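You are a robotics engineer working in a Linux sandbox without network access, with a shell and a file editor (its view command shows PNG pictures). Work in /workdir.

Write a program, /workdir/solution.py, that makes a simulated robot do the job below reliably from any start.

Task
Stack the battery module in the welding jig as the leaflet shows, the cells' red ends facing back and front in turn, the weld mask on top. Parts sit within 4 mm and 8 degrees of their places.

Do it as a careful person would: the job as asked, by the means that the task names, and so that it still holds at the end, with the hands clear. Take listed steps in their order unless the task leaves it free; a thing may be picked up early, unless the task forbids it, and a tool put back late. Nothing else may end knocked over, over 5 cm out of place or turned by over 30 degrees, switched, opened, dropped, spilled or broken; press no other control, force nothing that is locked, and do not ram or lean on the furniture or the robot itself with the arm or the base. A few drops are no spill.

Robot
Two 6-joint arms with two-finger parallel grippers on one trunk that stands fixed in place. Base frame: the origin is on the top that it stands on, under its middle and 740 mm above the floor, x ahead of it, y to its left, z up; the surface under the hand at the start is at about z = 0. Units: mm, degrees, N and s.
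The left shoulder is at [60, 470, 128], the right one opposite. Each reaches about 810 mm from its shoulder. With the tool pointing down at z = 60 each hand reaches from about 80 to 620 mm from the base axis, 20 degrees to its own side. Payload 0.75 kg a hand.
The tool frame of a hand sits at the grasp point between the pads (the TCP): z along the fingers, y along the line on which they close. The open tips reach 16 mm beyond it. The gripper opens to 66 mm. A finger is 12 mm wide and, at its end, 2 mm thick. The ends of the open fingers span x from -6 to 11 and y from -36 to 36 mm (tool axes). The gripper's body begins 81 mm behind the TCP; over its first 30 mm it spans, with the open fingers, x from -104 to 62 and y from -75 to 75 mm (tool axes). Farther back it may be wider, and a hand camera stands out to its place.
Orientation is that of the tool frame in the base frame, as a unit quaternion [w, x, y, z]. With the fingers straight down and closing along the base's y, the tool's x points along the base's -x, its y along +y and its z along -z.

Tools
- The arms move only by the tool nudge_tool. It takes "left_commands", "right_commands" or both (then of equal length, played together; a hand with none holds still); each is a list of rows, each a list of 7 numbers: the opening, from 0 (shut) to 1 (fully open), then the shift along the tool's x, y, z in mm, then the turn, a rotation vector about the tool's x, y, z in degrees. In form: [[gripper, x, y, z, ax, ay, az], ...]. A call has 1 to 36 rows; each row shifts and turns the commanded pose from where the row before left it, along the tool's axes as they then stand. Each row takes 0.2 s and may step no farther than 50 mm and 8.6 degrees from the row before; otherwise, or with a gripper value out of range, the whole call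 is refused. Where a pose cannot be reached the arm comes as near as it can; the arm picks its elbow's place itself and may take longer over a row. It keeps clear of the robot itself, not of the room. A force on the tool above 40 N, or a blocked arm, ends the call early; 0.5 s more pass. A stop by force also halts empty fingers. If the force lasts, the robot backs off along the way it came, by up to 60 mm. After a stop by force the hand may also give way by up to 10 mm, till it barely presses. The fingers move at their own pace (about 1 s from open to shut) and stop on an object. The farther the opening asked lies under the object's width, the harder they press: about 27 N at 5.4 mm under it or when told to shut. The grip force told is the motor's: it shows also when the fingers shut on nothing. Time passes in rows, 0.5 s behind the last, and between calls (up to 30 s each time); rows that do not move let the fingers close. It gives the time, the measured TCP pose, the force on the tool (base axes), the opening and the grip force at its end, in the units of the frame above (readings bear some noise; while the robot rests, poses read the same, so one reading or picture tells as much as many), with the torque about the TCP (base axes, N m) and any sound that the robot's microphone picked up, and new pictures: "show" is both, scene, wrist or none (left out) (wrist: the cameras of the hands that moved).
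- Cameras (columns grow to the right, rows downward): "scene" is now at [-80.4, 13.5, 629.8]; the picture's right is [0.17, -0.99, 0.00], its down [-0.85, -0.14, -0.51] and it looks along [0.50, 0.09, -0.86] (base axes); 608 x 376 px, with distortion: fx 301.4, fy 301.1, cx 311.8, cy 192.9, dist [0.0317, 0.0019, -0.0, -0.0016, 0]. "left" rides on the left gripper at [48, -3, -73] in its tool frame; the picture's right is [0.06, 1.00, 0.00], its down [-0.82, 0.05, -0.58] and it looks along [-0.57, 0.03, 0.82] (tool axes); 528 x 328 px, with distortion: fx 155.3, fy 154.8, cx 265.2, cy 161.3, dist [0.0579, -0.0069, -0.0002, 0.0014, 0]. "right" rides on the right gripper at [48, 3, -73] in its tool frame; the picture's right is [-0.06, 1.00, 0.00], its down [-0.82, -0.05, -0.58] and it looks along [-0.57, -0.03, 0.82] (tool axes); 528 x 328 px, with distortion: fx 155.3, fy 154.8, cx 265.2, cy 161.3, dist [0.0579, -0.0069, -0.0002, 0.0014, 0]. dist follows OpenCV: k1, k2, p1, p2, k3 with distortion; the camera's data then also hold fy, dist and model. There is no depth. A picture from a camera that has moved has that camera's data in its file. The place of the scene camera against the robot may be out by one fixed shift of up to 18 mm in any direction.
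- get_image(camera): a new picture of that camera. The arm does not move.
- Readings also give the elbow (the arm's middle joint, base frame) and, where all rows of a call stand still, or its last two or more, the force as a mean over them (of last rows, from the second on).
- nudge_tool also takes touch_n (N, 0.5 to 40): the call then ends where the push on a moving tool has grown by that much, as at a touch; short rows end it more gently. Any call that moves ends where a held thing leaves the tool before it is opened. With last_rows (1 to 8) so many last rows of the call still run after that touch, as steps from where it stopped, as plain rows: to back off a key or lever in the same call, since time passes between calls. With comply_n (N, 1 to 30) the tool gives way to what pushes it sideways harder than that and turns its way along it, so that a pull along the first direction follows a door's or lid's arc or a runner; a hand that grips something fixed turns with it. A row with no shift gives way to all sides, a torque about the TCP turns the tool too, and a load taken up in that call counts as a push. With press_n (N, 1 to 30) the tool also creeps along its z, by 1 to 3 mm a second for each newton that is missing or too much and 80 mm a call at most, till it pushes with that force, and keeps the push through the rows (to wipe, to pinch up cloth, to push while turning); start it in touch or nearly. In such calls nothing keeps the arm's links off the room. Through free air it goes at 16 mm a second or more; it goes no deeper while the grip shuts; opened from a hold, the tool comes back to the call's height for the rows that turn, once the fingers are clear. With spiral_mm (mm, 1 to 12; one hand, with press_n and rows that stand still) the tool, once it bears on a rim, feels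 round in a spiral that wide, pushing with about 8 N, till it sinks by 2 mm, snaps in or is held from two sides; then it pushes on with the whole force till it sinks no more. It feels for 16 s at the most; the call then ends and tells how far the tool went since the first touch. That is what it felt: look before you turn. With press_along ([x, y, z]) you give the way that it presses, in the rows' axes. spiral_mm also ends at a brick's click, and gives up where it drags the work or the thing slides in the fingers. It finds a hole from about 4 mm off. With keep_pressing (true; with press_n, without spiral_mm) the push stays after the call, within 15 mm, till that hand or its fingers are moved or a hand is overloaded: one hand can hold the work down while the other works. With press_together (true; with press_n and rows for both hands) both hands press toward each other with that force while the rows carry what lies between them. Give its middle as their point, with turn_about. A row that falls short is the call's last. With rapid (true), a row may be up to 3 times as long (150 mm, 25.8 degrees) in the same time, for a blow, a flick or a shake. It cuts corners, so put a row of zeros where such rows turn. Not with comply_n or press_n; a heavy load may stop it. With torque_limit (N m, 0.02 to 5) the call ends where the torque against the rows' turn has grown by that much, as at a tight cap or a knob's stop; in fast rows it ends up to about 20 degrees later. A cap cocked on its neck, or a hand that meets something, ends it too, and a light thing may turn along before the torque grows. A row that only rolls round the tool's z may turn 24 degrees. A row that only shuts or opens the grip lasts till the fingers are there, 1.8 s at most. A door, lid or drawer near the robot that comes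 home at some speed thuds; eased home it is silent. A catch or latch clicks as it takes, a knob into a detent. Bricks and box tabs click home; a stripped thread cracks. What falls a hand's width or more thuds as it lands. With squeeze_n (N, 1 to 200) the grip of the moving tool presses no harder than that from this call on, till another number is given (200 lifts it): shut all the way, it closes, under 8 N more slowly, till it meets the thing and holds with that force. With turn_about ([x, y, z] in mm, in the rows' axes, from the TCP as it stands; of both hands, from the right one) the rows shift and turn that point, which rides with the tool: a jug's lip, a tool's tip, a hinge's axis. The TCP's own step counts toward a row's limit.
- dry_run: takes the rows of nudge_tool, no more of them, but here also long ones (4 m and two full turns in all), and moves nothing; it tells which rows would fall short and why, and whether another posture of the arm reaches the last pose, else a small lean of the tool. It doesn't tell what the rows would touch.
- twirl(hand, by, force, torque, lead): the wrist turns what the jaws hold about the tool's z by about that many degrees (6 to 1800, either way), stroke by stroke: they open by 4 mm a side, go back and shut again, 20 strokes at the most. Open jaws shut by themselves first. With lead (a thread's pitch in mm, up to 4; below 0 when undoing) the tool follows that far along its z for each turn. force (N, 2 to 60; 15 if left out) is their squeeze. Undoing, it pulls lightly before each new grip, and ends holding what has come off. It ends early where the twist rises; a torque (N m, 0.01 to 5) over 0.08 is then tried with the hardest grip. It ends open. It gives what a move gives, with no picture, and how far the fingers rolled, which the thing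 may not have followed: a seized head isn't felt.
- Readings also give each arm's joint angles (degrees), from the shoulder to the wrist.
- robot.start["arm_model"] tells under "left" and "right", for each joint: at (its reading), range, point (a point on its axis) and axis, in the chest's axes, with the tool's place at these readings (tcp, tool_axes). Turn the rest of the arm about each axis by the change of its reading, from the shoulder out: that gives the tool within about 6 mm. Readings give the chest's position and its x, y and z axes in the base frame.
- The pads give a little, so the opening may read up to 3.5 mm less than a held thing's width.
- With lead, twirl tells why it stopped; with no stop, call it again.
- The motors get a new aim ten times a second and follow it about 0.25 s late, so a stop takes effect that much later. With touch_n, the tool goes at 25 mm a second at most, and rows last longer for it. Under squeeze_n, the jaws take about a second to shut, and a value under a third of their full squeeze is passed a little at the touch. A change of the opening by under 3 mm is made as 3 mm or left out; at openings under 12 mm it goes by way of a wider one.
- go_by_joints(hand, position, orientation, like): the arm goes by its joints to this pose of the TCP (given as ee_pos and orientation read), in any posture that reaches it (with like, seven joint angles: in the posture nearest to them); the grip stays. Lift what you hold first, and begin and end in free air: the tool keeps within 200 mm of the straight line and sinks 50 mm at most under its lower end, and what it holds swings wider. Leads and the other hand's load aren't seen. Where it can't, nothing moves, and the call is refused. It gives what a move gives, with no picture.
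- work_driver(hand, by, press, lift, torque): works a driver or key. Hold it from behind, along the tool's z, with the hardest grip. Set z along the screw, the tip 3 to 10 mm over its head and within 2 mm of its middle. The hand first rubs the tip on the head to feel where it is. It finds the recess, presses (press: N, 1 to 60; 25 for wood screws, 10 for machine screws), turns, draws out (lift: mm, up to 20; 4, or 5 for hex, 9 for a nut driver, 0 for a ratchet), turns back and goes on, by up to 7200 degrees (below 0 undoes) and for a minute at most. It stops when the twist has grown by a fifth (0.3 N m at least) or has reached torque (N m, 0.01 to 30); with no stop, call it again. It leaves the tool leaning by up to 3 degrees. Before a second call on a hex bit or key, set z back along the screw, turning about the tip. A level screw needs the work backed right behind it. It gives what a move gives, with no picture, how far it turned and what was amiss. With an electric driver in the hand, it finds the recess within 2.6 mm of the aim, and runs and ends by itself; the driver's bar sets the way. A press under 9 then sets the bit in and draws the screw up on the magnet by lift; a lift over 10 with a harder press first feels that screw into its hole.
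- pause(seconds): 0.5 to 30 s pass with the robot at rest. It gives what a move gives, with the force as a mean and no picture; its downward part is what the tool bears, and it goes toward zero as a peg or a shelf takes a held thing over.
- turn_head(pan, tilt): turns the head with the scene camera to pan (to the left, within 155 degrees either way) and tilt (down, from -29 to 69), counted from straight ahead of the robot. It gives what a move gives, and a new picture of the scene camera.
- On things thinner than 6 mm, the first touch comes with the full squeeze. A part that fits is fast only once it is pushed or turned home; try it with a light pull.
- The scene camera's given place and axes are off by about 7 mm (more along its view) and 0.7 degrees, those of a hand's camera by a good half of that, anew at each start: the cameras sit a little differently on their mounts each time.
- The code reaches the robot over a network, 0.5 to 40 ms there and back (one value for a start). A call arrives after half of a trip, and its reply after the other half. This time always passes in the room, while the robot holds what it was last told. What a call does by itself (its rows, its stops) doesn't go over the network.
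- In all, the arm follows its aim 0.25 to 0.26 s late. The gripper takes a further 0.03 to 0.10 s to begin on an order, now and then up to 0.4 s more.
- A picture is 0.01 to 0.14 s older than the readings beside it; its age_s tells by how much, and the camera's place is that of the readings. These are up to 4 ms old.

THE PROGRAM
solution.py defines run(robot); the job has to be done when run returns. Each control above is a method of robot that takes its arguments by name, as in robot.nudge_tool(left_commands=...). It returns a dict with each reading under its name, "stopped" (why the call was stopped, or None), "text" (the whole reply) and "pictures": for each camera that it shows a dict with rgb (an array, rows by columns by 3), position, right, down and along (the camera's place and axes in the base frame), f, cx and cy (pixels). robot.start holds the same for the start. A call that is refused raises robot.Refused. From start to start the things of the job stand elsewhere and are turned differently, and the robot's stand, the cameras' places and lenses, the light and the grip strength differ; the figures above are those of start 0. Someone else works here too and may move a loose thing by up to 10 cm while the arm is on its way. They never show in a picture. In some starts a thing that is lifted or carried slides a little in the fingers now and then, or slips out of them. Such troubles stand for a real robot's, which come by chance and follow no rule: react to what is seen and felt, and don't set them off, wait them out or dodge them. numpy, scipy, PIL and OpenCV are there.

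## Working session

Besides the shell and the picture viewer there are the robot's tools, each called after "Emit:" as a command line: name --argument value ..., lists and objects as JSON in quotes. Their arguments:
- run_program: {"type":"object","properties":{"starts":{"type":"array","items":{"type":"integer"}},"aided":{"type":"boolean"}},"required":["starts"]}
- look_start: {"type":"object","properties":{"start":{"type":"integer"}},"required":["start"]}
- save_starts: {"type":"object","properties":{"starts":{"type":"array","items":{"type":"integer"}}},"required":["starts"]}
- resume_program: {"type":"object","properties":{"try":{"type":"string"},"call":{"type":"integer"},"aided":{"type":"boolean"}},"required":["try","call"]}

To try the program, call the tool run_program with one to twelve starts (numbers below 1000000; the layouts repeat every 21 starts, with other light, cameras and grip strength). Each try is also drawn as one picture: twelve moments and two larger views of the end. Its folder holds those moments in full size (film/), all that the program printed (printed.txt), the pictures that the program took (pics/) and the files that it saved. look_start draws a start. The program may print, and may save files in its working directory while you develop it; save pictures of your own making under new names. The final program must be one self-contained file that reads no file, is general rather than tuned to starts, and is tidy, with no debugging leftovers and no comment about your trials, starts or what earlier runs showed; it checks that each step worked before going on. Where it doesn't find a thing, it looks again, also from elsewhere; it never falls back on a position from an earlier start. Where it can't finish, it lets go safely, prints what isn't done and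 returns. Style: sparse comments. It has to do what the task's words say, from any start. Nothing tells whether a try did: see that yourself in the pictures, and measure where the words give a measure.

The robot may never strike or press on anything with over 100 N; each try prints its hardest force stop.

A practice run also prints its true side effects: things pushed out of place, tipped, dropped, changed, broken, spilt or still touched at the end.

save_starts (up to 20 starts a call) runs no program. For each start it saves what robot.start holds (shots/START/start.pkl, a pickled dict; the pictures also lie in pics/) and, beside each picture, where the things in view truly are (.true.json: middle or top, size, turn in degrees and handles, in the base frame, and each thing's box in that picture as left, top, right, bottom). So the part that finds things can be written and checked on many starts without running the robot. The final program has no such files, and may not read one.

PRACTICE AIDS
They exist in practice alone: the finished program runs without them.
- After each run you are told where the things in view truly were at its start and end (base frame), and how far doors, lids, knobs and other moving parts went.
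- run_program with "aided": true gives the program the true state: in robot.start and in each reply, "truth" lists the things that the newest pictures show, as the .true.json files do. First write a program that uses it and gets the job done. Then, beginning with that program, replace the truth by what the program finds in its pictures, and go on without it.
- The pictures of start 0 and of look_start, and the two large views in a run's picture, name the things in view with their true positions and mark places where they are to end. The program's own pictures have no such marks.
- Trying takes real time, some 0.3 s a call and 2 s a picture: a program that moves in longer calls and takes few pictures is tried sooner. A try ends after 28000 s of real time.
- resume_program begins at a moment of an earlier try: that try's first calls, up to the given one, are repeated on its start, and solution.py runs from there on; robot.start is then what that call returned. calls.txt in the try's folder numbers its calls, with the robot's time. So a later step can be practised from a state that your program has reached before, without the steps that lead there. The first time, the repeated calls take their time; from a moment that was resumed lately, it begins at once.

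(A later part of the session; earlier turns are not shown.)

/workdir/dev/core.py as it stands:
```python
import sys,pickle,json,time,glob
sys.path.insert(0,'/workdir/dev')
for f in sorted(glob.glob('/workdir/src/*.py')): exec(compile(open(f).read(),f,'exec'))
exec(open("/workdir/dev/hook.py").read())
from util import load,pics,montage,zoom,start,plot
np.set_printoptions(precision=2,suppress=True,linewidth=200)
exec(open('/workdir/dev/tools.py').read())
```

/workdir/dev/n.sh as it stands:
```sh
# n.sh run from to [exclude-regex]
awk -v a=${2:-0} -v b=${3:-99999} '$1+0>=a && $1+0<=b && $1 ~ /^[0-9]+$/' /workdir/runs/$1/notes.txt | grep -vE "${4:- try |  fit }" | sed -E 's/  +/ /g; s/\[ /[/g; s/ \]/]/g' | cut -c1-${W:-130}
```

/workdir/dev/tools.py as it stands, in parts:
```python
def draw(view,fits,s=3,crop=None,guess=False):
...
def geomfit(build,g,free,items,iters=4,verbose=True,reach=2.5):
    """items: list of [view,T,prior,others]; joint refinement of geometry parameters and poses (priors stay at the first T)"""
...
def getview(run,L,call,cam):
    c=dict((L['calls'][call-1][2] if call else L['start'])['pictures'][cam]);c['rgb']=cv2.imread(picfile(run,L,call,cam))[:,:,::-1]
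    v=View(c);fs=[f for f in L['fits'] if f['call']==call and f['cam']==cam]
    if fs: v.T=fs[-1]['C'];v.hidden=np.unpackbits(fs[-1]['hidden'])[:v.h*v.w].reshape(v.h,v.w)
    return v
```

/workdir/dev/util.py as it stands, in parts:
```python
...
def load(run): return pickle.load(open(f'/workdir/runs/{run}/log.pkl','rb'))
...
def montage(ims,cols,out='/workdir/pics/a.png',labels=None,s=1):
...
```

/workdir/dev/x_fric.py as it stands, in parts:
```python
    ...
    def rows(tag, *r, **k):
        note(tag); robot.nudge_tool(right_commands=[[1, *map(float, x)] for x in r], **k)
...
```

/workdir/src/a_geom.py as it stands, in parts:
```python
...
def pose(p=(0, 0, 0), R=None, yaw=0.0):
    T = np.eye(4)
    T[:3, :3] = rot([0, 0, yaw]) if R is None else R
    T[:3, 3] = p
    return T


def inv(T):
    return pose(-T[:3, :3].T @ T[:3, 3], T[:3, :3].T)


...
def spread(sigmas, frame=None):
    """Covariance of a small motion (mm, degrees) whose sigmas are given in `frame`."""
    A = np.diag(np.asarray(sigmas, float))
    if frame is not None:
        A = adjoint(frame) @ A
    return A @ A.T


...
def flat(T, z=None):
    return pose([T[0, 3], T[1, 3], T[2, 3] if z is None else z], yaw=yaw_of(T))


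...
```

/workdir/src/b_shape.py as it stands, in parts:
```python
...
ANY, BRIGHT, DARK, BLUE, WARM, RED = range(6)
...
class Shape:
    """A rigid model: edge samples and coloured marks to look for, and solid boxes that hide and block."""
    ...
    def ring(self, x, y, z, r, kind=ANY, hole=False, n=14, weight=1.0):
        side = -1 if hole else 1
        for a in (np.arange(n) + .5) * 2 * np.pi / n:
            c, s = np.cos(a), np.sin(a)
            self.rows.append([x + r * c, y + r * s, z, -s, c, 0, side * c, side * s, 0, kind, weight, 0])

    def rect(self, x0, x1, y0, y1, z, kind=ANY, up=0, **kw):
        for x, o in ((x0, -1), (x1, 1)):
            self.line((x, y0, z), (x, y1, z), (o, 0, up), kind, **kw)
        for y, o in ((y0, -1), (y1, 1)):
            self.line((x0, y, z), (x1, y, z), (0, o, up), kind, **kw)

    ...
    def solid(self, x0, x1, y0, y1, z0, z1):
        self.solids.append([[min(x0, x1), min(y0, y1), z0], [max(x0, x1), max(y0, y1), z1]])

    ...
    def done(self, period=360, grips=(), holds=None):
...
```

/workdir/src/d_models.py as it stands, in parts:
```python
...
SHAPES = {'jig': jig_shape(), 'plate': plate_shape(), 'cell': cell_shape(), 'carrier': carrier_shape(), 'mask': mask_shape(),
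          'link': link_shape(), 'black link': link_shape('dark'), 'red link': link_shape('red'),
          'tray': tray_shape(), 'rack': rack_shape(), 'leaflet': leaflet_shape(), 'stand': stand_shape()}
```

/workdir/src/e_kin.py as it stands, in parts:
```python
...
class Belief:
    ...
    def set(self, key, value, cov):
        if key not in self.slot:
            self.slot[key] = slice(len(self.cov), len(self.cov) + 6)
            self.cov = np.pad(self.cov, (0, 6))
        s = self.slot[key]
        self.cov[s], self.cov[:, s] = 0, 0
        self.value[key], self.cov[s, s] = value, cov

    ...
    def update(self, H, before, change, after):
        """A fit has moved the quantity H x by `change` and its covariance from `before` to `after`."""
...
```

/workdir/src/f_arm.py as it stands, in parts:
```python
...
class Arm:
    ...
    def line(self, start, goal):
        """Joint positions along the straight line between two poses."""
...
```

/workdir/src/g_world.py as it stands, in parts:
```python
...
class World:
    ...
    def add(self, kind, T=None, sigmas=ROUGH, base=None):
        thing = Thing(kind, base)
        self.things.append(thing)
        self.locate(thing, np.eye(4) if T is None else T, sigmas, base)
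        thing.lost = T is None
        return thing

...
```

View /workdir/pics/a.png

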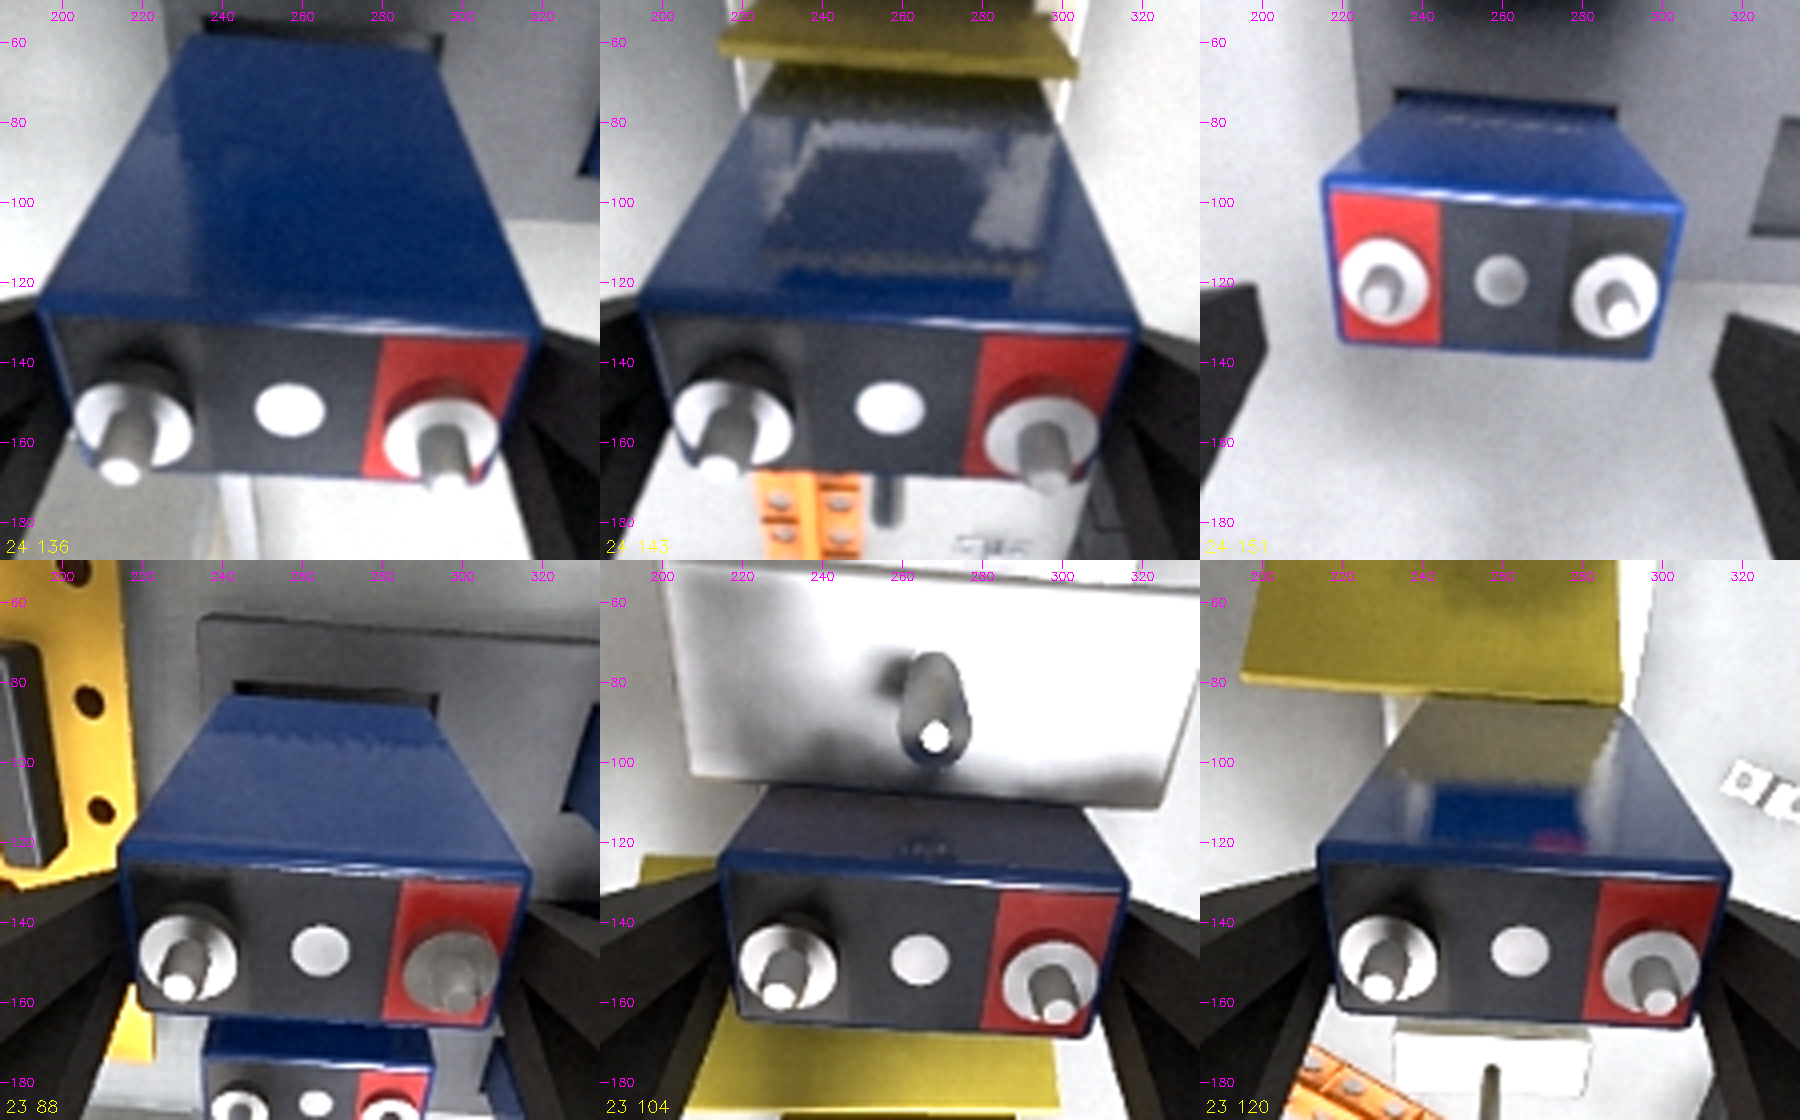

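```bash
cd /workdir; for r in 014_start2 014_start3 015_start21 015_start23 015_start24; do echo == $r; W=150 bash dev/n.sh $r 0 9999 ' try |leads|confirm' | grep -E -A1 "width 5" | grep -v "^--" | awk 'NR<=24'; done;  W=150 bash dev/n.sh 015_start23 263 345 ' try |leads|confirm|jig|tray'; cat runs/015_start23/printed.txt | head
```

```text
== 014_start2
== 014_start3
== 015_start21
== 015_start23
277 width 55.60
279 fit 88 cell held 0.52 127 [0.1 0.7 -0.7 0.8 0. 0.] chi 1.25
321 width 55.60
323 fit 104 cell held 0.57 82 [0.2 1.4 0.2 0.7 -0. 0.] chi 0.71
369 width 55.60
371 fit 119 cell held 0.52 127 [-0. 0.3 -0.9 0.6 0.1 0.2] chi 1.32
412 width 55.60
414 fit 135 cell held 0.58 152 [0.3 0.8 -0.5 0.9 -0.2 -0.2] chi 1.06
454 width 55.60
456 fit 151 cell held 0.61 127 [0.1 -0.7 -0.8 -0.5 0. 0.1] chi 1.05
== 015_start24
313 width 55.80
315 fit 105 cell held 0.50 133 [0.4 1.1 -1.1 0.7 -0.1 -0.] chi 1.43
356 width 55.80
358 fit 121 cell held 0.56 130 [0.1 -0.6 -0.9 -0.5 0. 0.1] chi 1.08
396 width 55.80
398 fit 136 cell held 0.56 140 [-0.3 0.1 -0.5 0.6 0.3 -0.] chi 1.21
438 width 55.80
440 fit 152 cell held 0.20 132 [0.2 -0.2 0.2 -0.4 -0.2 -0.1] chi 0.67
521 width 55.80
523 fit 167 cell held 0.50 130 [0.3 1. -1.5 0.9 -0. 0.] chi 1.85
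563 width 55.80
565 fit 183 cell held 0.54 134 [0.3 0.5 -1. 0.5 -0.1 -0.] chi 1.24
263 fit 83 plate 0.73 65 [0. -0.3 0.2 -0.4 0.1 -0.] chi 0.66
263 placed plate True [0. -0.3 0.2 -0.3 0.1 -0.]
263 checkpoint 15
263 carry cell left 4.23 [0. 80.8 12. 0. 0. 0.] lean 0.00 56 0.00
266 fit 85 cell 0.61 123 [-0.7 -1. 0.8 -0. 0. -0.4] chi 1.03
268 fit 87 cell 0.61 126 [0.4 -0.2 0.1 -0. -0.1 0.] chi 0.83
276 grip miss [-0.5 0.6 0.6 -0.1 -0.3 0.2]
277 width 55.60
279 fit 88 cell held 0.52 127 [0.1 0.7 -0.7 0.8 0. 0.] chi 1.25
281 fit 89 cell held 0.43 127 [0.1 0. 0. -0.1 0. 0.1] chi 0.64
281 fit 90 cell held 0.43 127 [0.3 0.1 0.3 -0.1 -0.1 0.1] chi 0.45
283 fit 92 cell held 0.40 128 [0.1 0.2 0.1 0.1 -0. 0.] chi 0.33
283 fit 93 cell held 0.41 128 [0.2 0.2 0.1 0.1 -0.1 0.1] chi 0.24
288 tipped [0.4 0.9 7.7 -0.7 -0. 0.2]
289 slid [4.3 -5.2 9.7 -1. -0.6 0.2]
290 entry 108 0 -22.94 [2. -4.9 0. -1.6 -0.3 -0.3]
292 fit 95 cell held 0.28 98 [0.1 -0.4 1.3 -0. 0. -0.1] chi 2.57
292 fit 96 cell held 0.44 105 [-0.1 -5.7 3.9 -3.5 -0. -0.4] chi 1.31
298 tipped [-0.5 -0.1 -1.8 0.3 -0.6 0.]
299 slid [-3.1 -0.4 3.6 -0.4 -0.3 0.1]
300 entry 58.60 0 -18.02 [-0.2 0.2 -0. -0.3 -0.2 0.1]
302 seat 3.48 [-0.4 0.6 -3.5 0.4 0.1 -0.1]
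303 seat 3.27 [-0.7 1.6 -3.3 0.9 0.2 -0.2]
304 seat 3.16 [-0.8 1.8 -3.2 0.9 0.2 -0.]
306 seat 2.96 [-0.8 1.2 -3. 0.1 0.2 0.]
308 seat 2.93 [-0.7 1.3 -2.9 0.3 0.2 0.]
310 seat -0.09 [-1. 2.6 0.1 0.8 0.2 -0.1]
314 fit 99 cell 0.63 105 [0. -0.1 3.7 0.2 0.1 -0.2] chi 2.93
314 placed cell True [0. -0.1 3.3 0.2 0.1 -0.2]
314 carry cell left 6.23 [0. 80.8 12. 0. 0. 0.] lean 0.00 56 0.00
316 fit 101 cell 0.67 107 [-0.4 0.2 0.1 -0. 0. -0.1] chi 0.37
318 fit 103 cell 0.65 108 [-0.2 -0. 0.1 0. 0. 0.1] chi 0.48
320 grip miss [-0. -0.2 -0.7 -0.2 0.1 0.]
321 width 55.60
323 fit 104 cell held 0.57 82 [0.2 1.4 0.2 0.7 -0. 0.] chi 0.71
325 fit 105 cell held 0.43 126 [0.3 -2.2 -0.2 -1.1 -0.1 0.1] chi 1.59
325 fit 106 cell held 0.43 125 [0.3 -2.7 0.1 -1.4 -0.1 0.1] chi 0.46
327 fit 108 cell held 0.43 124 [-0.1 0.1 -0.2 0.1 0. -0.] chi 0.41
327 fit 109 cell held 0.43 125 [-0.2 0.1 -0.4 0.2 0.1 -0.1] chi 0.24
332 tipped [-0.3 1.8 -2.7 0.7 0.2 -0.1]
333 slid [0.2 -4.1 1.3 0. -0.2 0.1]
334 entry 108 0 -16.82 [0.1 -1.4 0. -0.6 -0.2 -0.]
336 fit 111 cell held 0.50 99 [0.1 0.2 0. 0. -0.1 0.] chi 0.42
343 tipped [1.2 -0. -1.1 0.2 -0.1 0.2]
344 slid [-2.6 -1. 1.4 -0.4 -0.3 0.1]
345 entry 58.60 0 -15.72 [0.1 -0.3 0. -0.5 -0.2 0.1]
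  File "solution.py", line 1544, in put
    raise Missing(thing)
<run_path>.Missing: the cell is not where it should be

calls 494 wall 714 cpu 46
```

```bash
cd /workdir/dev; cat > g_cell.py <<'E'
from core import *
import random
def cell(g):
    globals().update(g);s=Shape()
    s.solid(-L,L,-W,W,0,H);s.rect(-L,L,-W,W,0,BLUE,-1,bevel=B)
    for x in (-1,1):
        for y in (-1,1): s.line((x*L,y*W,0),(x*L,y*W,H),(x,y,0),BLUE,bevel=B,trim=3)
    for e in (-1,1):
        s.line((-CL,e*CW,CZ),(CL,e*CW,CZ),(0,e,0),ANY)
        s.line((e*CL,-CW,CZ),(e*CL,CW,CZ),(e,0,0),RED if e>0 else ANY)
        s.ring(e*DX,0,DZ,DR,BRIGHT,n=18);s.solid(e*DX-2.2,e*DX+2.2,-2.2,2.2,H,120)
    s.ring(0,0,VZ,VR,BRIGHT,n=10)
    s.line((RX,-W+2,CZ),(RX,W-2,CZ),(-1,0,0),RED)
    return s.done()
items=[];names=[]
for run in ('015_start23','015_start24','014_start2'):
    L_=load(run);last={}
    for i,f in enumerate(L_['fits']):
        if f['kind']=='cell' and f['score']>.36: last[f['call']]=(i,f)
    for i,f in list(last.values())[:26]:
        v=getview(run,L_,f['call'],f['cam'])
        prior=spread([1,1,2,.6,.6,.6]) if f['held'] else spread([.7,.7,.7,.3,.3,.5])
        items.append([v,f['T'],prior,[(SHAPES[k],T) for k,T in f['others']]]);names.append((run[-2:],i,f['held'],f['score']))
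print(len(items))
g=dict(L=28,W=14,H=108,B=1.5,CL=26.5,CW=12.5,CZ=108,DX=18,DZ=111.7,DR=6.7,VZ=108,VR=4.1,RX=9.7)
g,fits=geomfit(cell,g,[k for k in g if k not in('H','L')],items,5)
print([(n[:3],round(n[3],2),round(f.score,2)) for n,f in zip(names,fits)])
ims=[draw(f.view,[f],4,(185,50,150,140)) for f in fits[::len(fits)//6][:6]]
montage(ims,3)
E
time python g_cell.py
```

```text
52
W=14.16(0.15) B=2.17(0.19) CL=26.44(0.08) CW=12.38(0.04) CZ=107.98(0.29) DX=18.13(0.05) DZ=111.65(0.28) DR=6.65(0.02) VZ=107.52(0.29) VR=4.11(0.03) RX=9.93(0.04)
  scores [0.62 0.59 0.61 0.52 0.48 0.49 0.48 0.5  0.5  0.54 0.49 0.46 0.52 0.55 0.61 0.57 0.6  0.54 0.51 0.49 0.48 0.66 0.64 0.63 0.46 0.41 0.63 0.6  0.57 0.52 0.52 0.54 0.48 0.58 0.58 0.68 0.62 0.56 0.58
 0.53 0.62 0.64 0.61 0.51 0.45 0.53 0.6  0.64 0.67 0.67 0.52 0.6 ]
W=14.31(0.15) B=2.74(0.18) CL=26.28(0.08) CW=12.26(0.04) CZ=108.07(0.29) DX=18.14(0.05) DZ=111.68(0.28) DR=6.64(0.02) VZ=107.52(7.07) VR=4.11(7.07) RX=9.96(0.04)
  scores [0.6  0.6  0.66 0.54 0.49 0.54 0.51 0.46 0.49 0.56 0.51 0.48 0.55 0.56 0.59 0.57 0.65 0.54 0.55 0.5  0.49 0.67 0.66 0.65 0.44 0.41 0.62 0.61 0.64 0.58 0.55 0.59 0.47 0.6  0.6  0.73 0.69 0.6  0.65
 0.57 0.61 0.65 0.66 0.52 0.44 0.57 0.6  0.66 0.69 0.72 0.46 0.58]
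[(('23', 85, False), np.float64(0.61), np.float64(0.6)), (('23', 87, False), np.float64(0.61), np.float64(0.6)), (('23', 88, True), np.float64(0.52), np.float64(0.66)), (('23', 90, True), np.float64(0.43), np.float64(0.54)), (('23', 93, True), np.float64(0.41), np.float64(0.49)), (('23', 96, True), np.float64(0.44), np.float64(0.54)), (('23', 99, False), np.float64(0.63), np.float64(0.51)), (('23', 101, False), np.float64(0.67), np.float64(0.46)), (('23', 103, False), np.float64(0.65), np.float64(0.49)), (('23', 104, True), np.float64(0.57), np.float64(0.56)), (('23', 106, True), np.float64(0.43), np.float64(0.51)), (('23', 109, True), np.float64(0.43), np.float64(0.48)), (('23', 111, True), np.float64(0.5), np.float64(0.55)), (('23', 114, False), np.float64(0.65), np.float64(0.56)), (('23', 116, False), np.float64(0.59), np.float64(0.59)), (('23', 118, False), np.float64(0.6), np.float64(0.57)), (('23', 119, True), np.float64(0.52), np.float64(0.65)), (('23', 121, True), np.float64(0.45), np.float64(0.54)), (('23', 124, True), np.float64(0.43), np.float64(0.55)), (('23', 127, True), np.float64(0.43), np.float64(0.5)), (('23', 130, False), np.float64(0.51), np.float64(0.49)), (('23', 132, False), np.float64(0.58), np.float64(0.67)), (('23', 134, False), np.float64(0.56), np.float64(0.66)), (('23', 135, True), np.float64(0.58), np.float64(0.65)), (('23', 137, True), np.float64(0.43), np.float64(0.44)), (('23', 140, True), np.float64(0.41), np.float64(0.41)), (('24', 102, False), np.float64(0.61), np.float64(0.62)), (('24', 104, False), np.float64(0.62), np.float64(0.61)), (('24', 106, True), np.float64(0.5), np.float64(0.64)), (('24', 108, True), np.float64(0.52), np.float64(0.58)), (('24', 111, True), np.float64(0.49), np.float64(0.55)), (('24', 113, True), np.float64(0.53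), np.float64(0.59)), (('24', 116, False), np.float64(0.58), np.float64(0.47)), (('24', 118, False), np.float64(0.67), np.float64(0.6)), (('24', 120, False), np.float64(0.66), np.float64(0.6)), (('24', 121, True), np.float64(0.56), np.float64(0.73)), (('24', 122, True), np.float64(0.51), np.float64(0.69)), (('24', 125, True), np.float64(0.43), np.float64(0.6)), (('24', 128, True), np.float64(0.45), np.float64(0.65)), (('24', 131, False), np.float64(0.58), np.float64(0.57)), (('24', 133, False), np.float64(0.63), np.float64(0.61)), (('24', 135, False), np.float64(0.6), np.float64(0.65)), (('24', 136, True), np.float64(0.56), np.float64(0.66)), (('24', 138, True), np.float64(0.44), np.float64(0.52)), (('24', 141, True), np.float64(0.41), np.float64(0.44)), (('24', 144, True), np.float64(0.45), np.float64(0.57)), (('24', 147, False), np.float64(0.57), np.float64(0.6)), (('24', 149, False), np.float64(0.66), np.float64(0.66)), (('24', 151, False), np.float64(0.65), np.float64(0.69)), (('24', 153, True), np.float64(0.58), np.float64(0.72)), (('24', 162, False), np.float64(0.6), np.float64(0.46)), (('24', 164, False), np.float64(0.61), np.float64(0.58))]
real	0m12.856s
user	0m12.653s
sys	0m0.415s
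```

```bash
cd /workdir; python - <<'E'
import json,glob
seen=set()
for f in sorted(glob.glob('shots/[0-4]/pics/*scene.true.json')):
    d=json.load(open(f))
    d=d if isinstance(d,list) else d.get('things',d)
    for t in d:
        k=(t['name'],str(t.get('size')))
        if k not in seen: seen.add(k);print(str(t)[:230])
E
W=150 bash dev/n.sh 015_start24 0 9999 ' try ' | grep width | head -12
```

```text
{'name': 'small battery cell', 'centre': [363.0, 453.0, 65.0], 'size': [28.0, 56.0, 120.0], 'yaw': -88.0, 'tilt': 0, 'foot_top_z': [5.0, 124.0], 'box': [135, 100, 170, 147]}
{'name': 'insulating plate', 'centre': [412.0, -143.0, 57.0], 'size': [3.0, 66.0, 102.0], 'yaw': -92.0, 'tilt': 1, 'foot_top_z': [6.0, 108.0], 'box': [398, 122, 411, 170]}
{'name': 'link carrier', 'centre': [169.0, -305.0, 7.0], 'size': [248.0, 60.0, 13.0], 'yaw': -166.0, 'tilt': 0, 'foot_top_z': [0.0, 13.0], 'box': [441, 211, 513, 331]}
{'name': 'cell link', 'centre': [319.0, 43.0, 8.0], 'size': [48.0, 15.0, 15.0], 'yaw': 73.0, 'tilt': 0, 'foot_top_z': [0.0, 15.0]}
108 width 1.90
147 width 1.90
181 width 1.90
208 width 1.90
235 width 1.90
291 width 1.90
313 width 55.80
356 width 55.80
396 width 55.80
438 width 55.80
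521 width 55.80
563 width 55.80
```

```bash
cd /workdir/dev; cat > g_cell.py <<'E'
from core import *
import sys
KIND=dict(ANY=ANY,BLUE=BLUE,DARK=DARK)[sys.argv[1]]
def cell(g):
    globals().update(g);s=Shape()
    s.solid(-L,L,-W,W,0,H);s.rect(-L,L,-W,W,0,KIND,-1,bevel=B,trim=4)
    for x in (-1,1):
        for y in (-1,1): s.line((x*L,y*W,0),(x*L,y*W,H),(x,y,0),KIND,bevel=B,trim=3)
    s.rect(-L,L,-W,W,H,KIND,1,bevel=B,trim=4,crease=False)
    for e in (-1,1):
        s.line((RX,e*CW,CZ),(CL,e*CW,CZ),(0,e,0),RED)
        s.ring(e*DX,0,DZ,DR,BRIGHT,n=18);s.solid(e*DX-2.2,e*DX+2.2,-2.2,2.2,H,120)
    s.line((CL,-CW,CZ),(CL,CW,CZ),(1,0,0),RED)
    s.ring(0,0,VZ,VR,BRIGHT,n=10)
    s.line((RX,-W+2,CZ),(RX,W-2,CZ),(-1,0,0),RED)
    return s.done()
_l=Shape.line
def line(self,*a,crease=True,**k): return _l(self,*a,**k)
Shape.line=line
items=[];names=[]
for run in ('015_start23','015_start24'):
    L_=load(run);last={}
    for i,f in enumerate(L_['fits']):
        if f['kind']=='cell' and f['score']>.36: last[f['call']]=(i,f)
    for i,f in list(last.values())[:32]:
        v=getview(run,L_,f['call'],f['cam']);T=f['T']
        if f['held']: prior=spread([1,1,2,.6,.6,.6])
        else:
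            Wp=f['C']@T;z=12 if Wp[2,3]>9.5 else 5
            names.append(round(Wp[2,3]-z,1))
            T=inv(f['C'])@flat(Wp,z);prior=spread([.7,.7,.3,.4,.4,.5])
        items.append([v,T,prior,[(SHAPES[k],T) for k,T in f['others']]])
print(len(items),np.array(names))
g=dict(L=28,W=14,H=108,B=2,CL=26.5,CW=12.5,CZ=108,DX=18,DZ=111.7,DR=6.7,VZ=108.2,VR=4.1,RX=9.7)
g,fits=geomfit(cell,g,[k for k in g if k not in sys.argv[2:]],items,6)
print(np.mean([f.score for f in fits]))
ims=[draw(f.view,[f],4,(185,50,150,140)) for f in fits[2::len(fits)//6][:6]]
montage(ims,3)
E
sed -i 's/s.ring(0,0,VZ,VR/s.ring(0,0,H+.4,VR/; s/,VZ=108.2//; s/CZ=108,//; s/globals().update(g);s=Shape()/globals().update(g);s=Shape();CZ=H+.2/' g_cell.py
for k in BLUE DARK ANY; do python g_cell.py $k L W | grep -v scores | grep -v '^ 0'; done; python g_cell.py ANY | tail -4
```

```text
64 [1.3 1.1 3.1 3.  3.1 2.7 1.3 1.3 2.3 1.2 1.2 1.5 1.4 1.  1.1 0.8 2.2 1.5 1.2 0.4 0.5 0.4 0.3 0.9 0.8 2.3 1.9 1.4 0.4]
H=108.54(0.18) B=1.74(0.10) CL=26.28(0.07) CW=12.06(0.04) DX=18.18(0.03) DZ=112.51(0.17) DR=6.66(0.02) VR=4.10(0.03) RX=9.96(0.03)
H=108.44(0.17) B=1.50(0.09) CL=26.24(0.06) CW=11.87(0.03) DX=18.20(0.03) DZ=112.74(0.16) DR=6.65(0.02) VR=4.12(0.02) RX=10.07(0.03)
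0.5810987501850688
64 [1.3 1.1 3.1 3.  3.1 2.7 1.3 1.3 2.3 1.2 1.2 1.5 1.4 1.  1.1 0.8 2.2 1.5 1.2 0.4 0.5 0.4 0.3 0.9 0.8 2.3 1.9 1.4 0.4]
H=108.69(0.15) B=2.39(0.09) CL=26.18(0.06) CW=11.90(0.04) DX=18.08(0.03) DZ=112.89(0.14) DR=6.63(0.02) VR=4.09(0.02) RX=9.91(0.03)
H=108.86(0.14) B=2.52(0.08) CL=26.07(0.06) CW=11.74(0.03) DX=18.06(0.03) DZ=113.30(0.14) DR=6.62(0.02) VR=4.09(0.02) RX=9.97(0.03)
0.6315054402942668
64 [1.3 1.1 3.1 3.  3.1 2.7 1.3 1.3 2.3 1.2 1.2 1.5 1.4 1.  1.1 0.8 2.2 1.5 1.2 0.4 0.5 0.4 0.3 0.9 0.8 2.3 1.9 1.4 0.4]
H=108.42(0.14) B=2.24(0.08) CL=26.26(0.06) CW=11.91(0.04) DX=18.12(0.03) DZ=112.66(0.13) DR=6.64(0.02) VR=4.10(0.02) RX=9.93(0.03)
H=108.65(0.13) B=2.39(0.07) CL=26.13(0.05) CW=11.75(0.03) DX=18.09(0.03) DZ=113.12(0.13) DR=6.63(0.02) VR=4.09(0.02) RX=9.99(0.03)
0.6737263608995985
L=27.89(0.05) W=13.57(0.06) H=108.77(0.18) B=1.53(0.13) CL=26.11(0.06) CW=11.74(0.03) DX=18.07(0.04) DZ=113.28(0.18) DR=6.62(0.02) VR=4.09(0.02) RX=9.98(0.03)
  scores [0.67 0.68 0.67 0.72 0.74 0.71 0.58 0.64 0.66 0.72 0.76 0.74 0.73 0.67 0.7  0.7  0.7  0.76 0.79 0.73 0.55 0.75 0.74 0.68 0.73 0.72 0.71 0.68 0.66 0.58 0.6  0.7  0.65 0.66 0.63 0.69 0.7  0.71 0.66
 0.65 0.64 0.66 0.66 0.59 0.66 0.68 0.75 0.77 0.69 0.69 0.7  0.74 0.74 0.75 0.75 0.71 0.67 0.69 0.69 0.67 0.57 0.5  0.65 0.65]
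0.6841429754626338
```

View /workdir/pics/a.png

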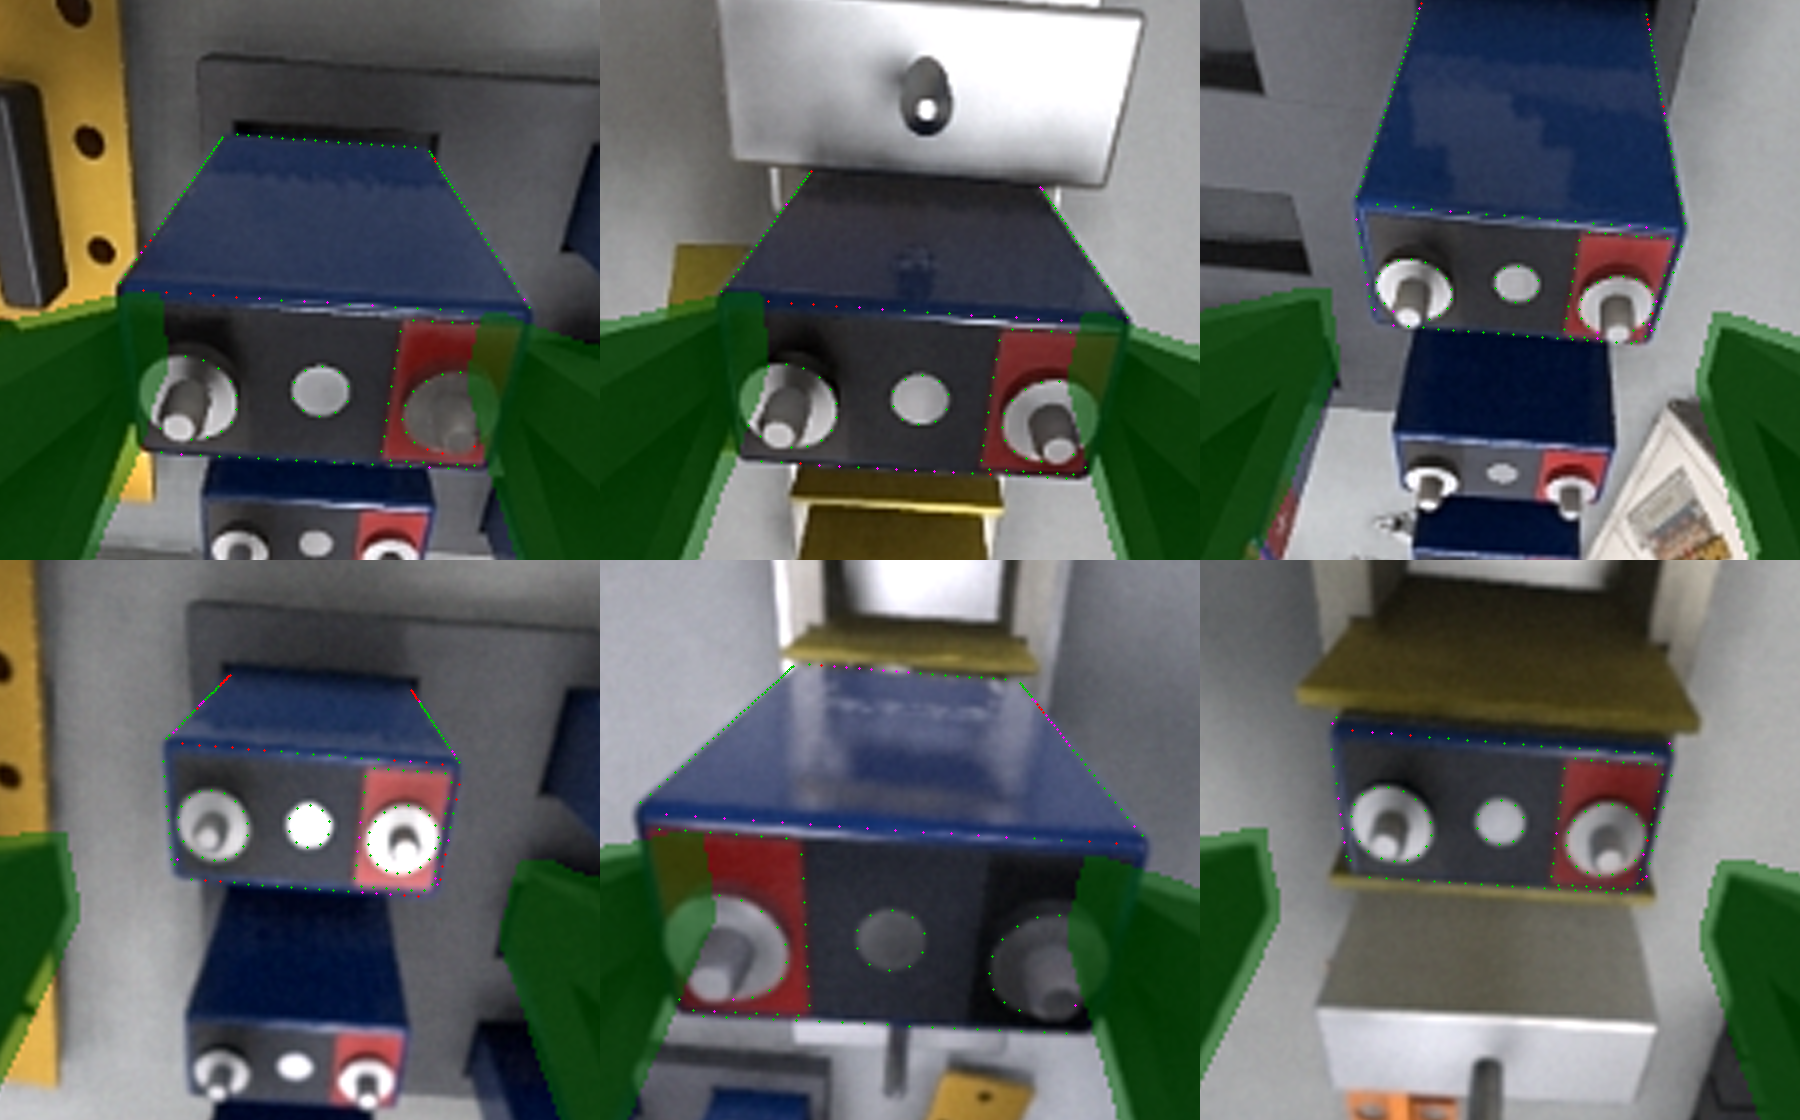

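```bash
cd /workdir/dev; cat > g_plate.py <<'E'
from core import *
import sys
KIND=dict(ANY=ANY,WARM=WARM)[sys.argv[1]]
def plate(g):
    globals().update(g);s=Shape(2.5)
    s.solid(-L,L,-W,W,0,H)
    for e in (-1,1):
        for o in (-1,1):
            s.line((e*L,o*W,0),(e*L,o*W,H),(e,o,0),KIND,bevel=B)
            s.line((-L,o*W,H/2+e*H/2),(L,o*W,H/2+e*H/2),(0,o,e),KIND,bevel=B)
            s.rows.append([e*L,0,H/2+o*H/2,0,1,0,e,0,o,KIND,float(sys.argv[2]),C])
    return s.done()
items=[];names=[]
for run in ('015_start21','015_start23','015_start24'):
    L_=load(run);last={}
    for i,f in enumerate(L_['fits']):
        if f['kind']=='plate' and f['score']>.45: last[f['call']]=(i,f)
    for i,f in list(last.values())[:30]:
        v=getview(run,L_,f['call'],f['cam']);T=f['T']
        if f['held']: prior=spread([1.5,.5,2,.6,1.5,.6],pose([0,0,83]))
        else:
            Wp=f['C']@T;z=12 if Wp[2,3]>9.5 else 6
            names.append(round(Wp[2,3]-z,1))
            T=inv(f['C'])@flat(Wp,z);prior=spread([.7,.7,.3,.8,.3,.5])
        items.append([v,T,prior,[(SHAPES[k],T) for k,T in f['others']]])
print(len(items))
g=dict(L=33,W=1.5,H=102,B=.5,C=.5)
g,fits=geomfit(plate,g,[k for k in g if k not in sys.argv[3:]],items,6,verbose=False)
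print({k:round(v,2) for k,v in g.items()},np.mean([f.score for f in fits]))
ims=[draw(f.view,[f],4,(225,20,80,200)) for f in fits[2::len(fits)//12][:12]]
montage(ims,6)
E
for k in WARM ANY; do python g_plate.py $k 6 L H W; python g_plate.py $k 6 L H ; done
```

```text
90
{'L': 33, 'W': 1.5, 'H': 102, 'B': np.float64(0.51), 'C': np.float64(-0.08)} 0.6400538360617957
90
{'L': 33, 'W': np.float64(1.61), 'H': 102, 'B': np.float64(1.06), 'C': np.float64(-0.06)} 0.6360109002259448
90
{'L': 33, 'W': 1.5, 'H': 102, 'B': np.float64(0.33), 'C': np.float64(0.13)} 0.6400695759957475
90
{'L': 33, 'W': np.float64(1.57), 'H': 102, 'B': np.float64(0.68), 'C': np.float64(0.14)} 0.6361701429230185
```

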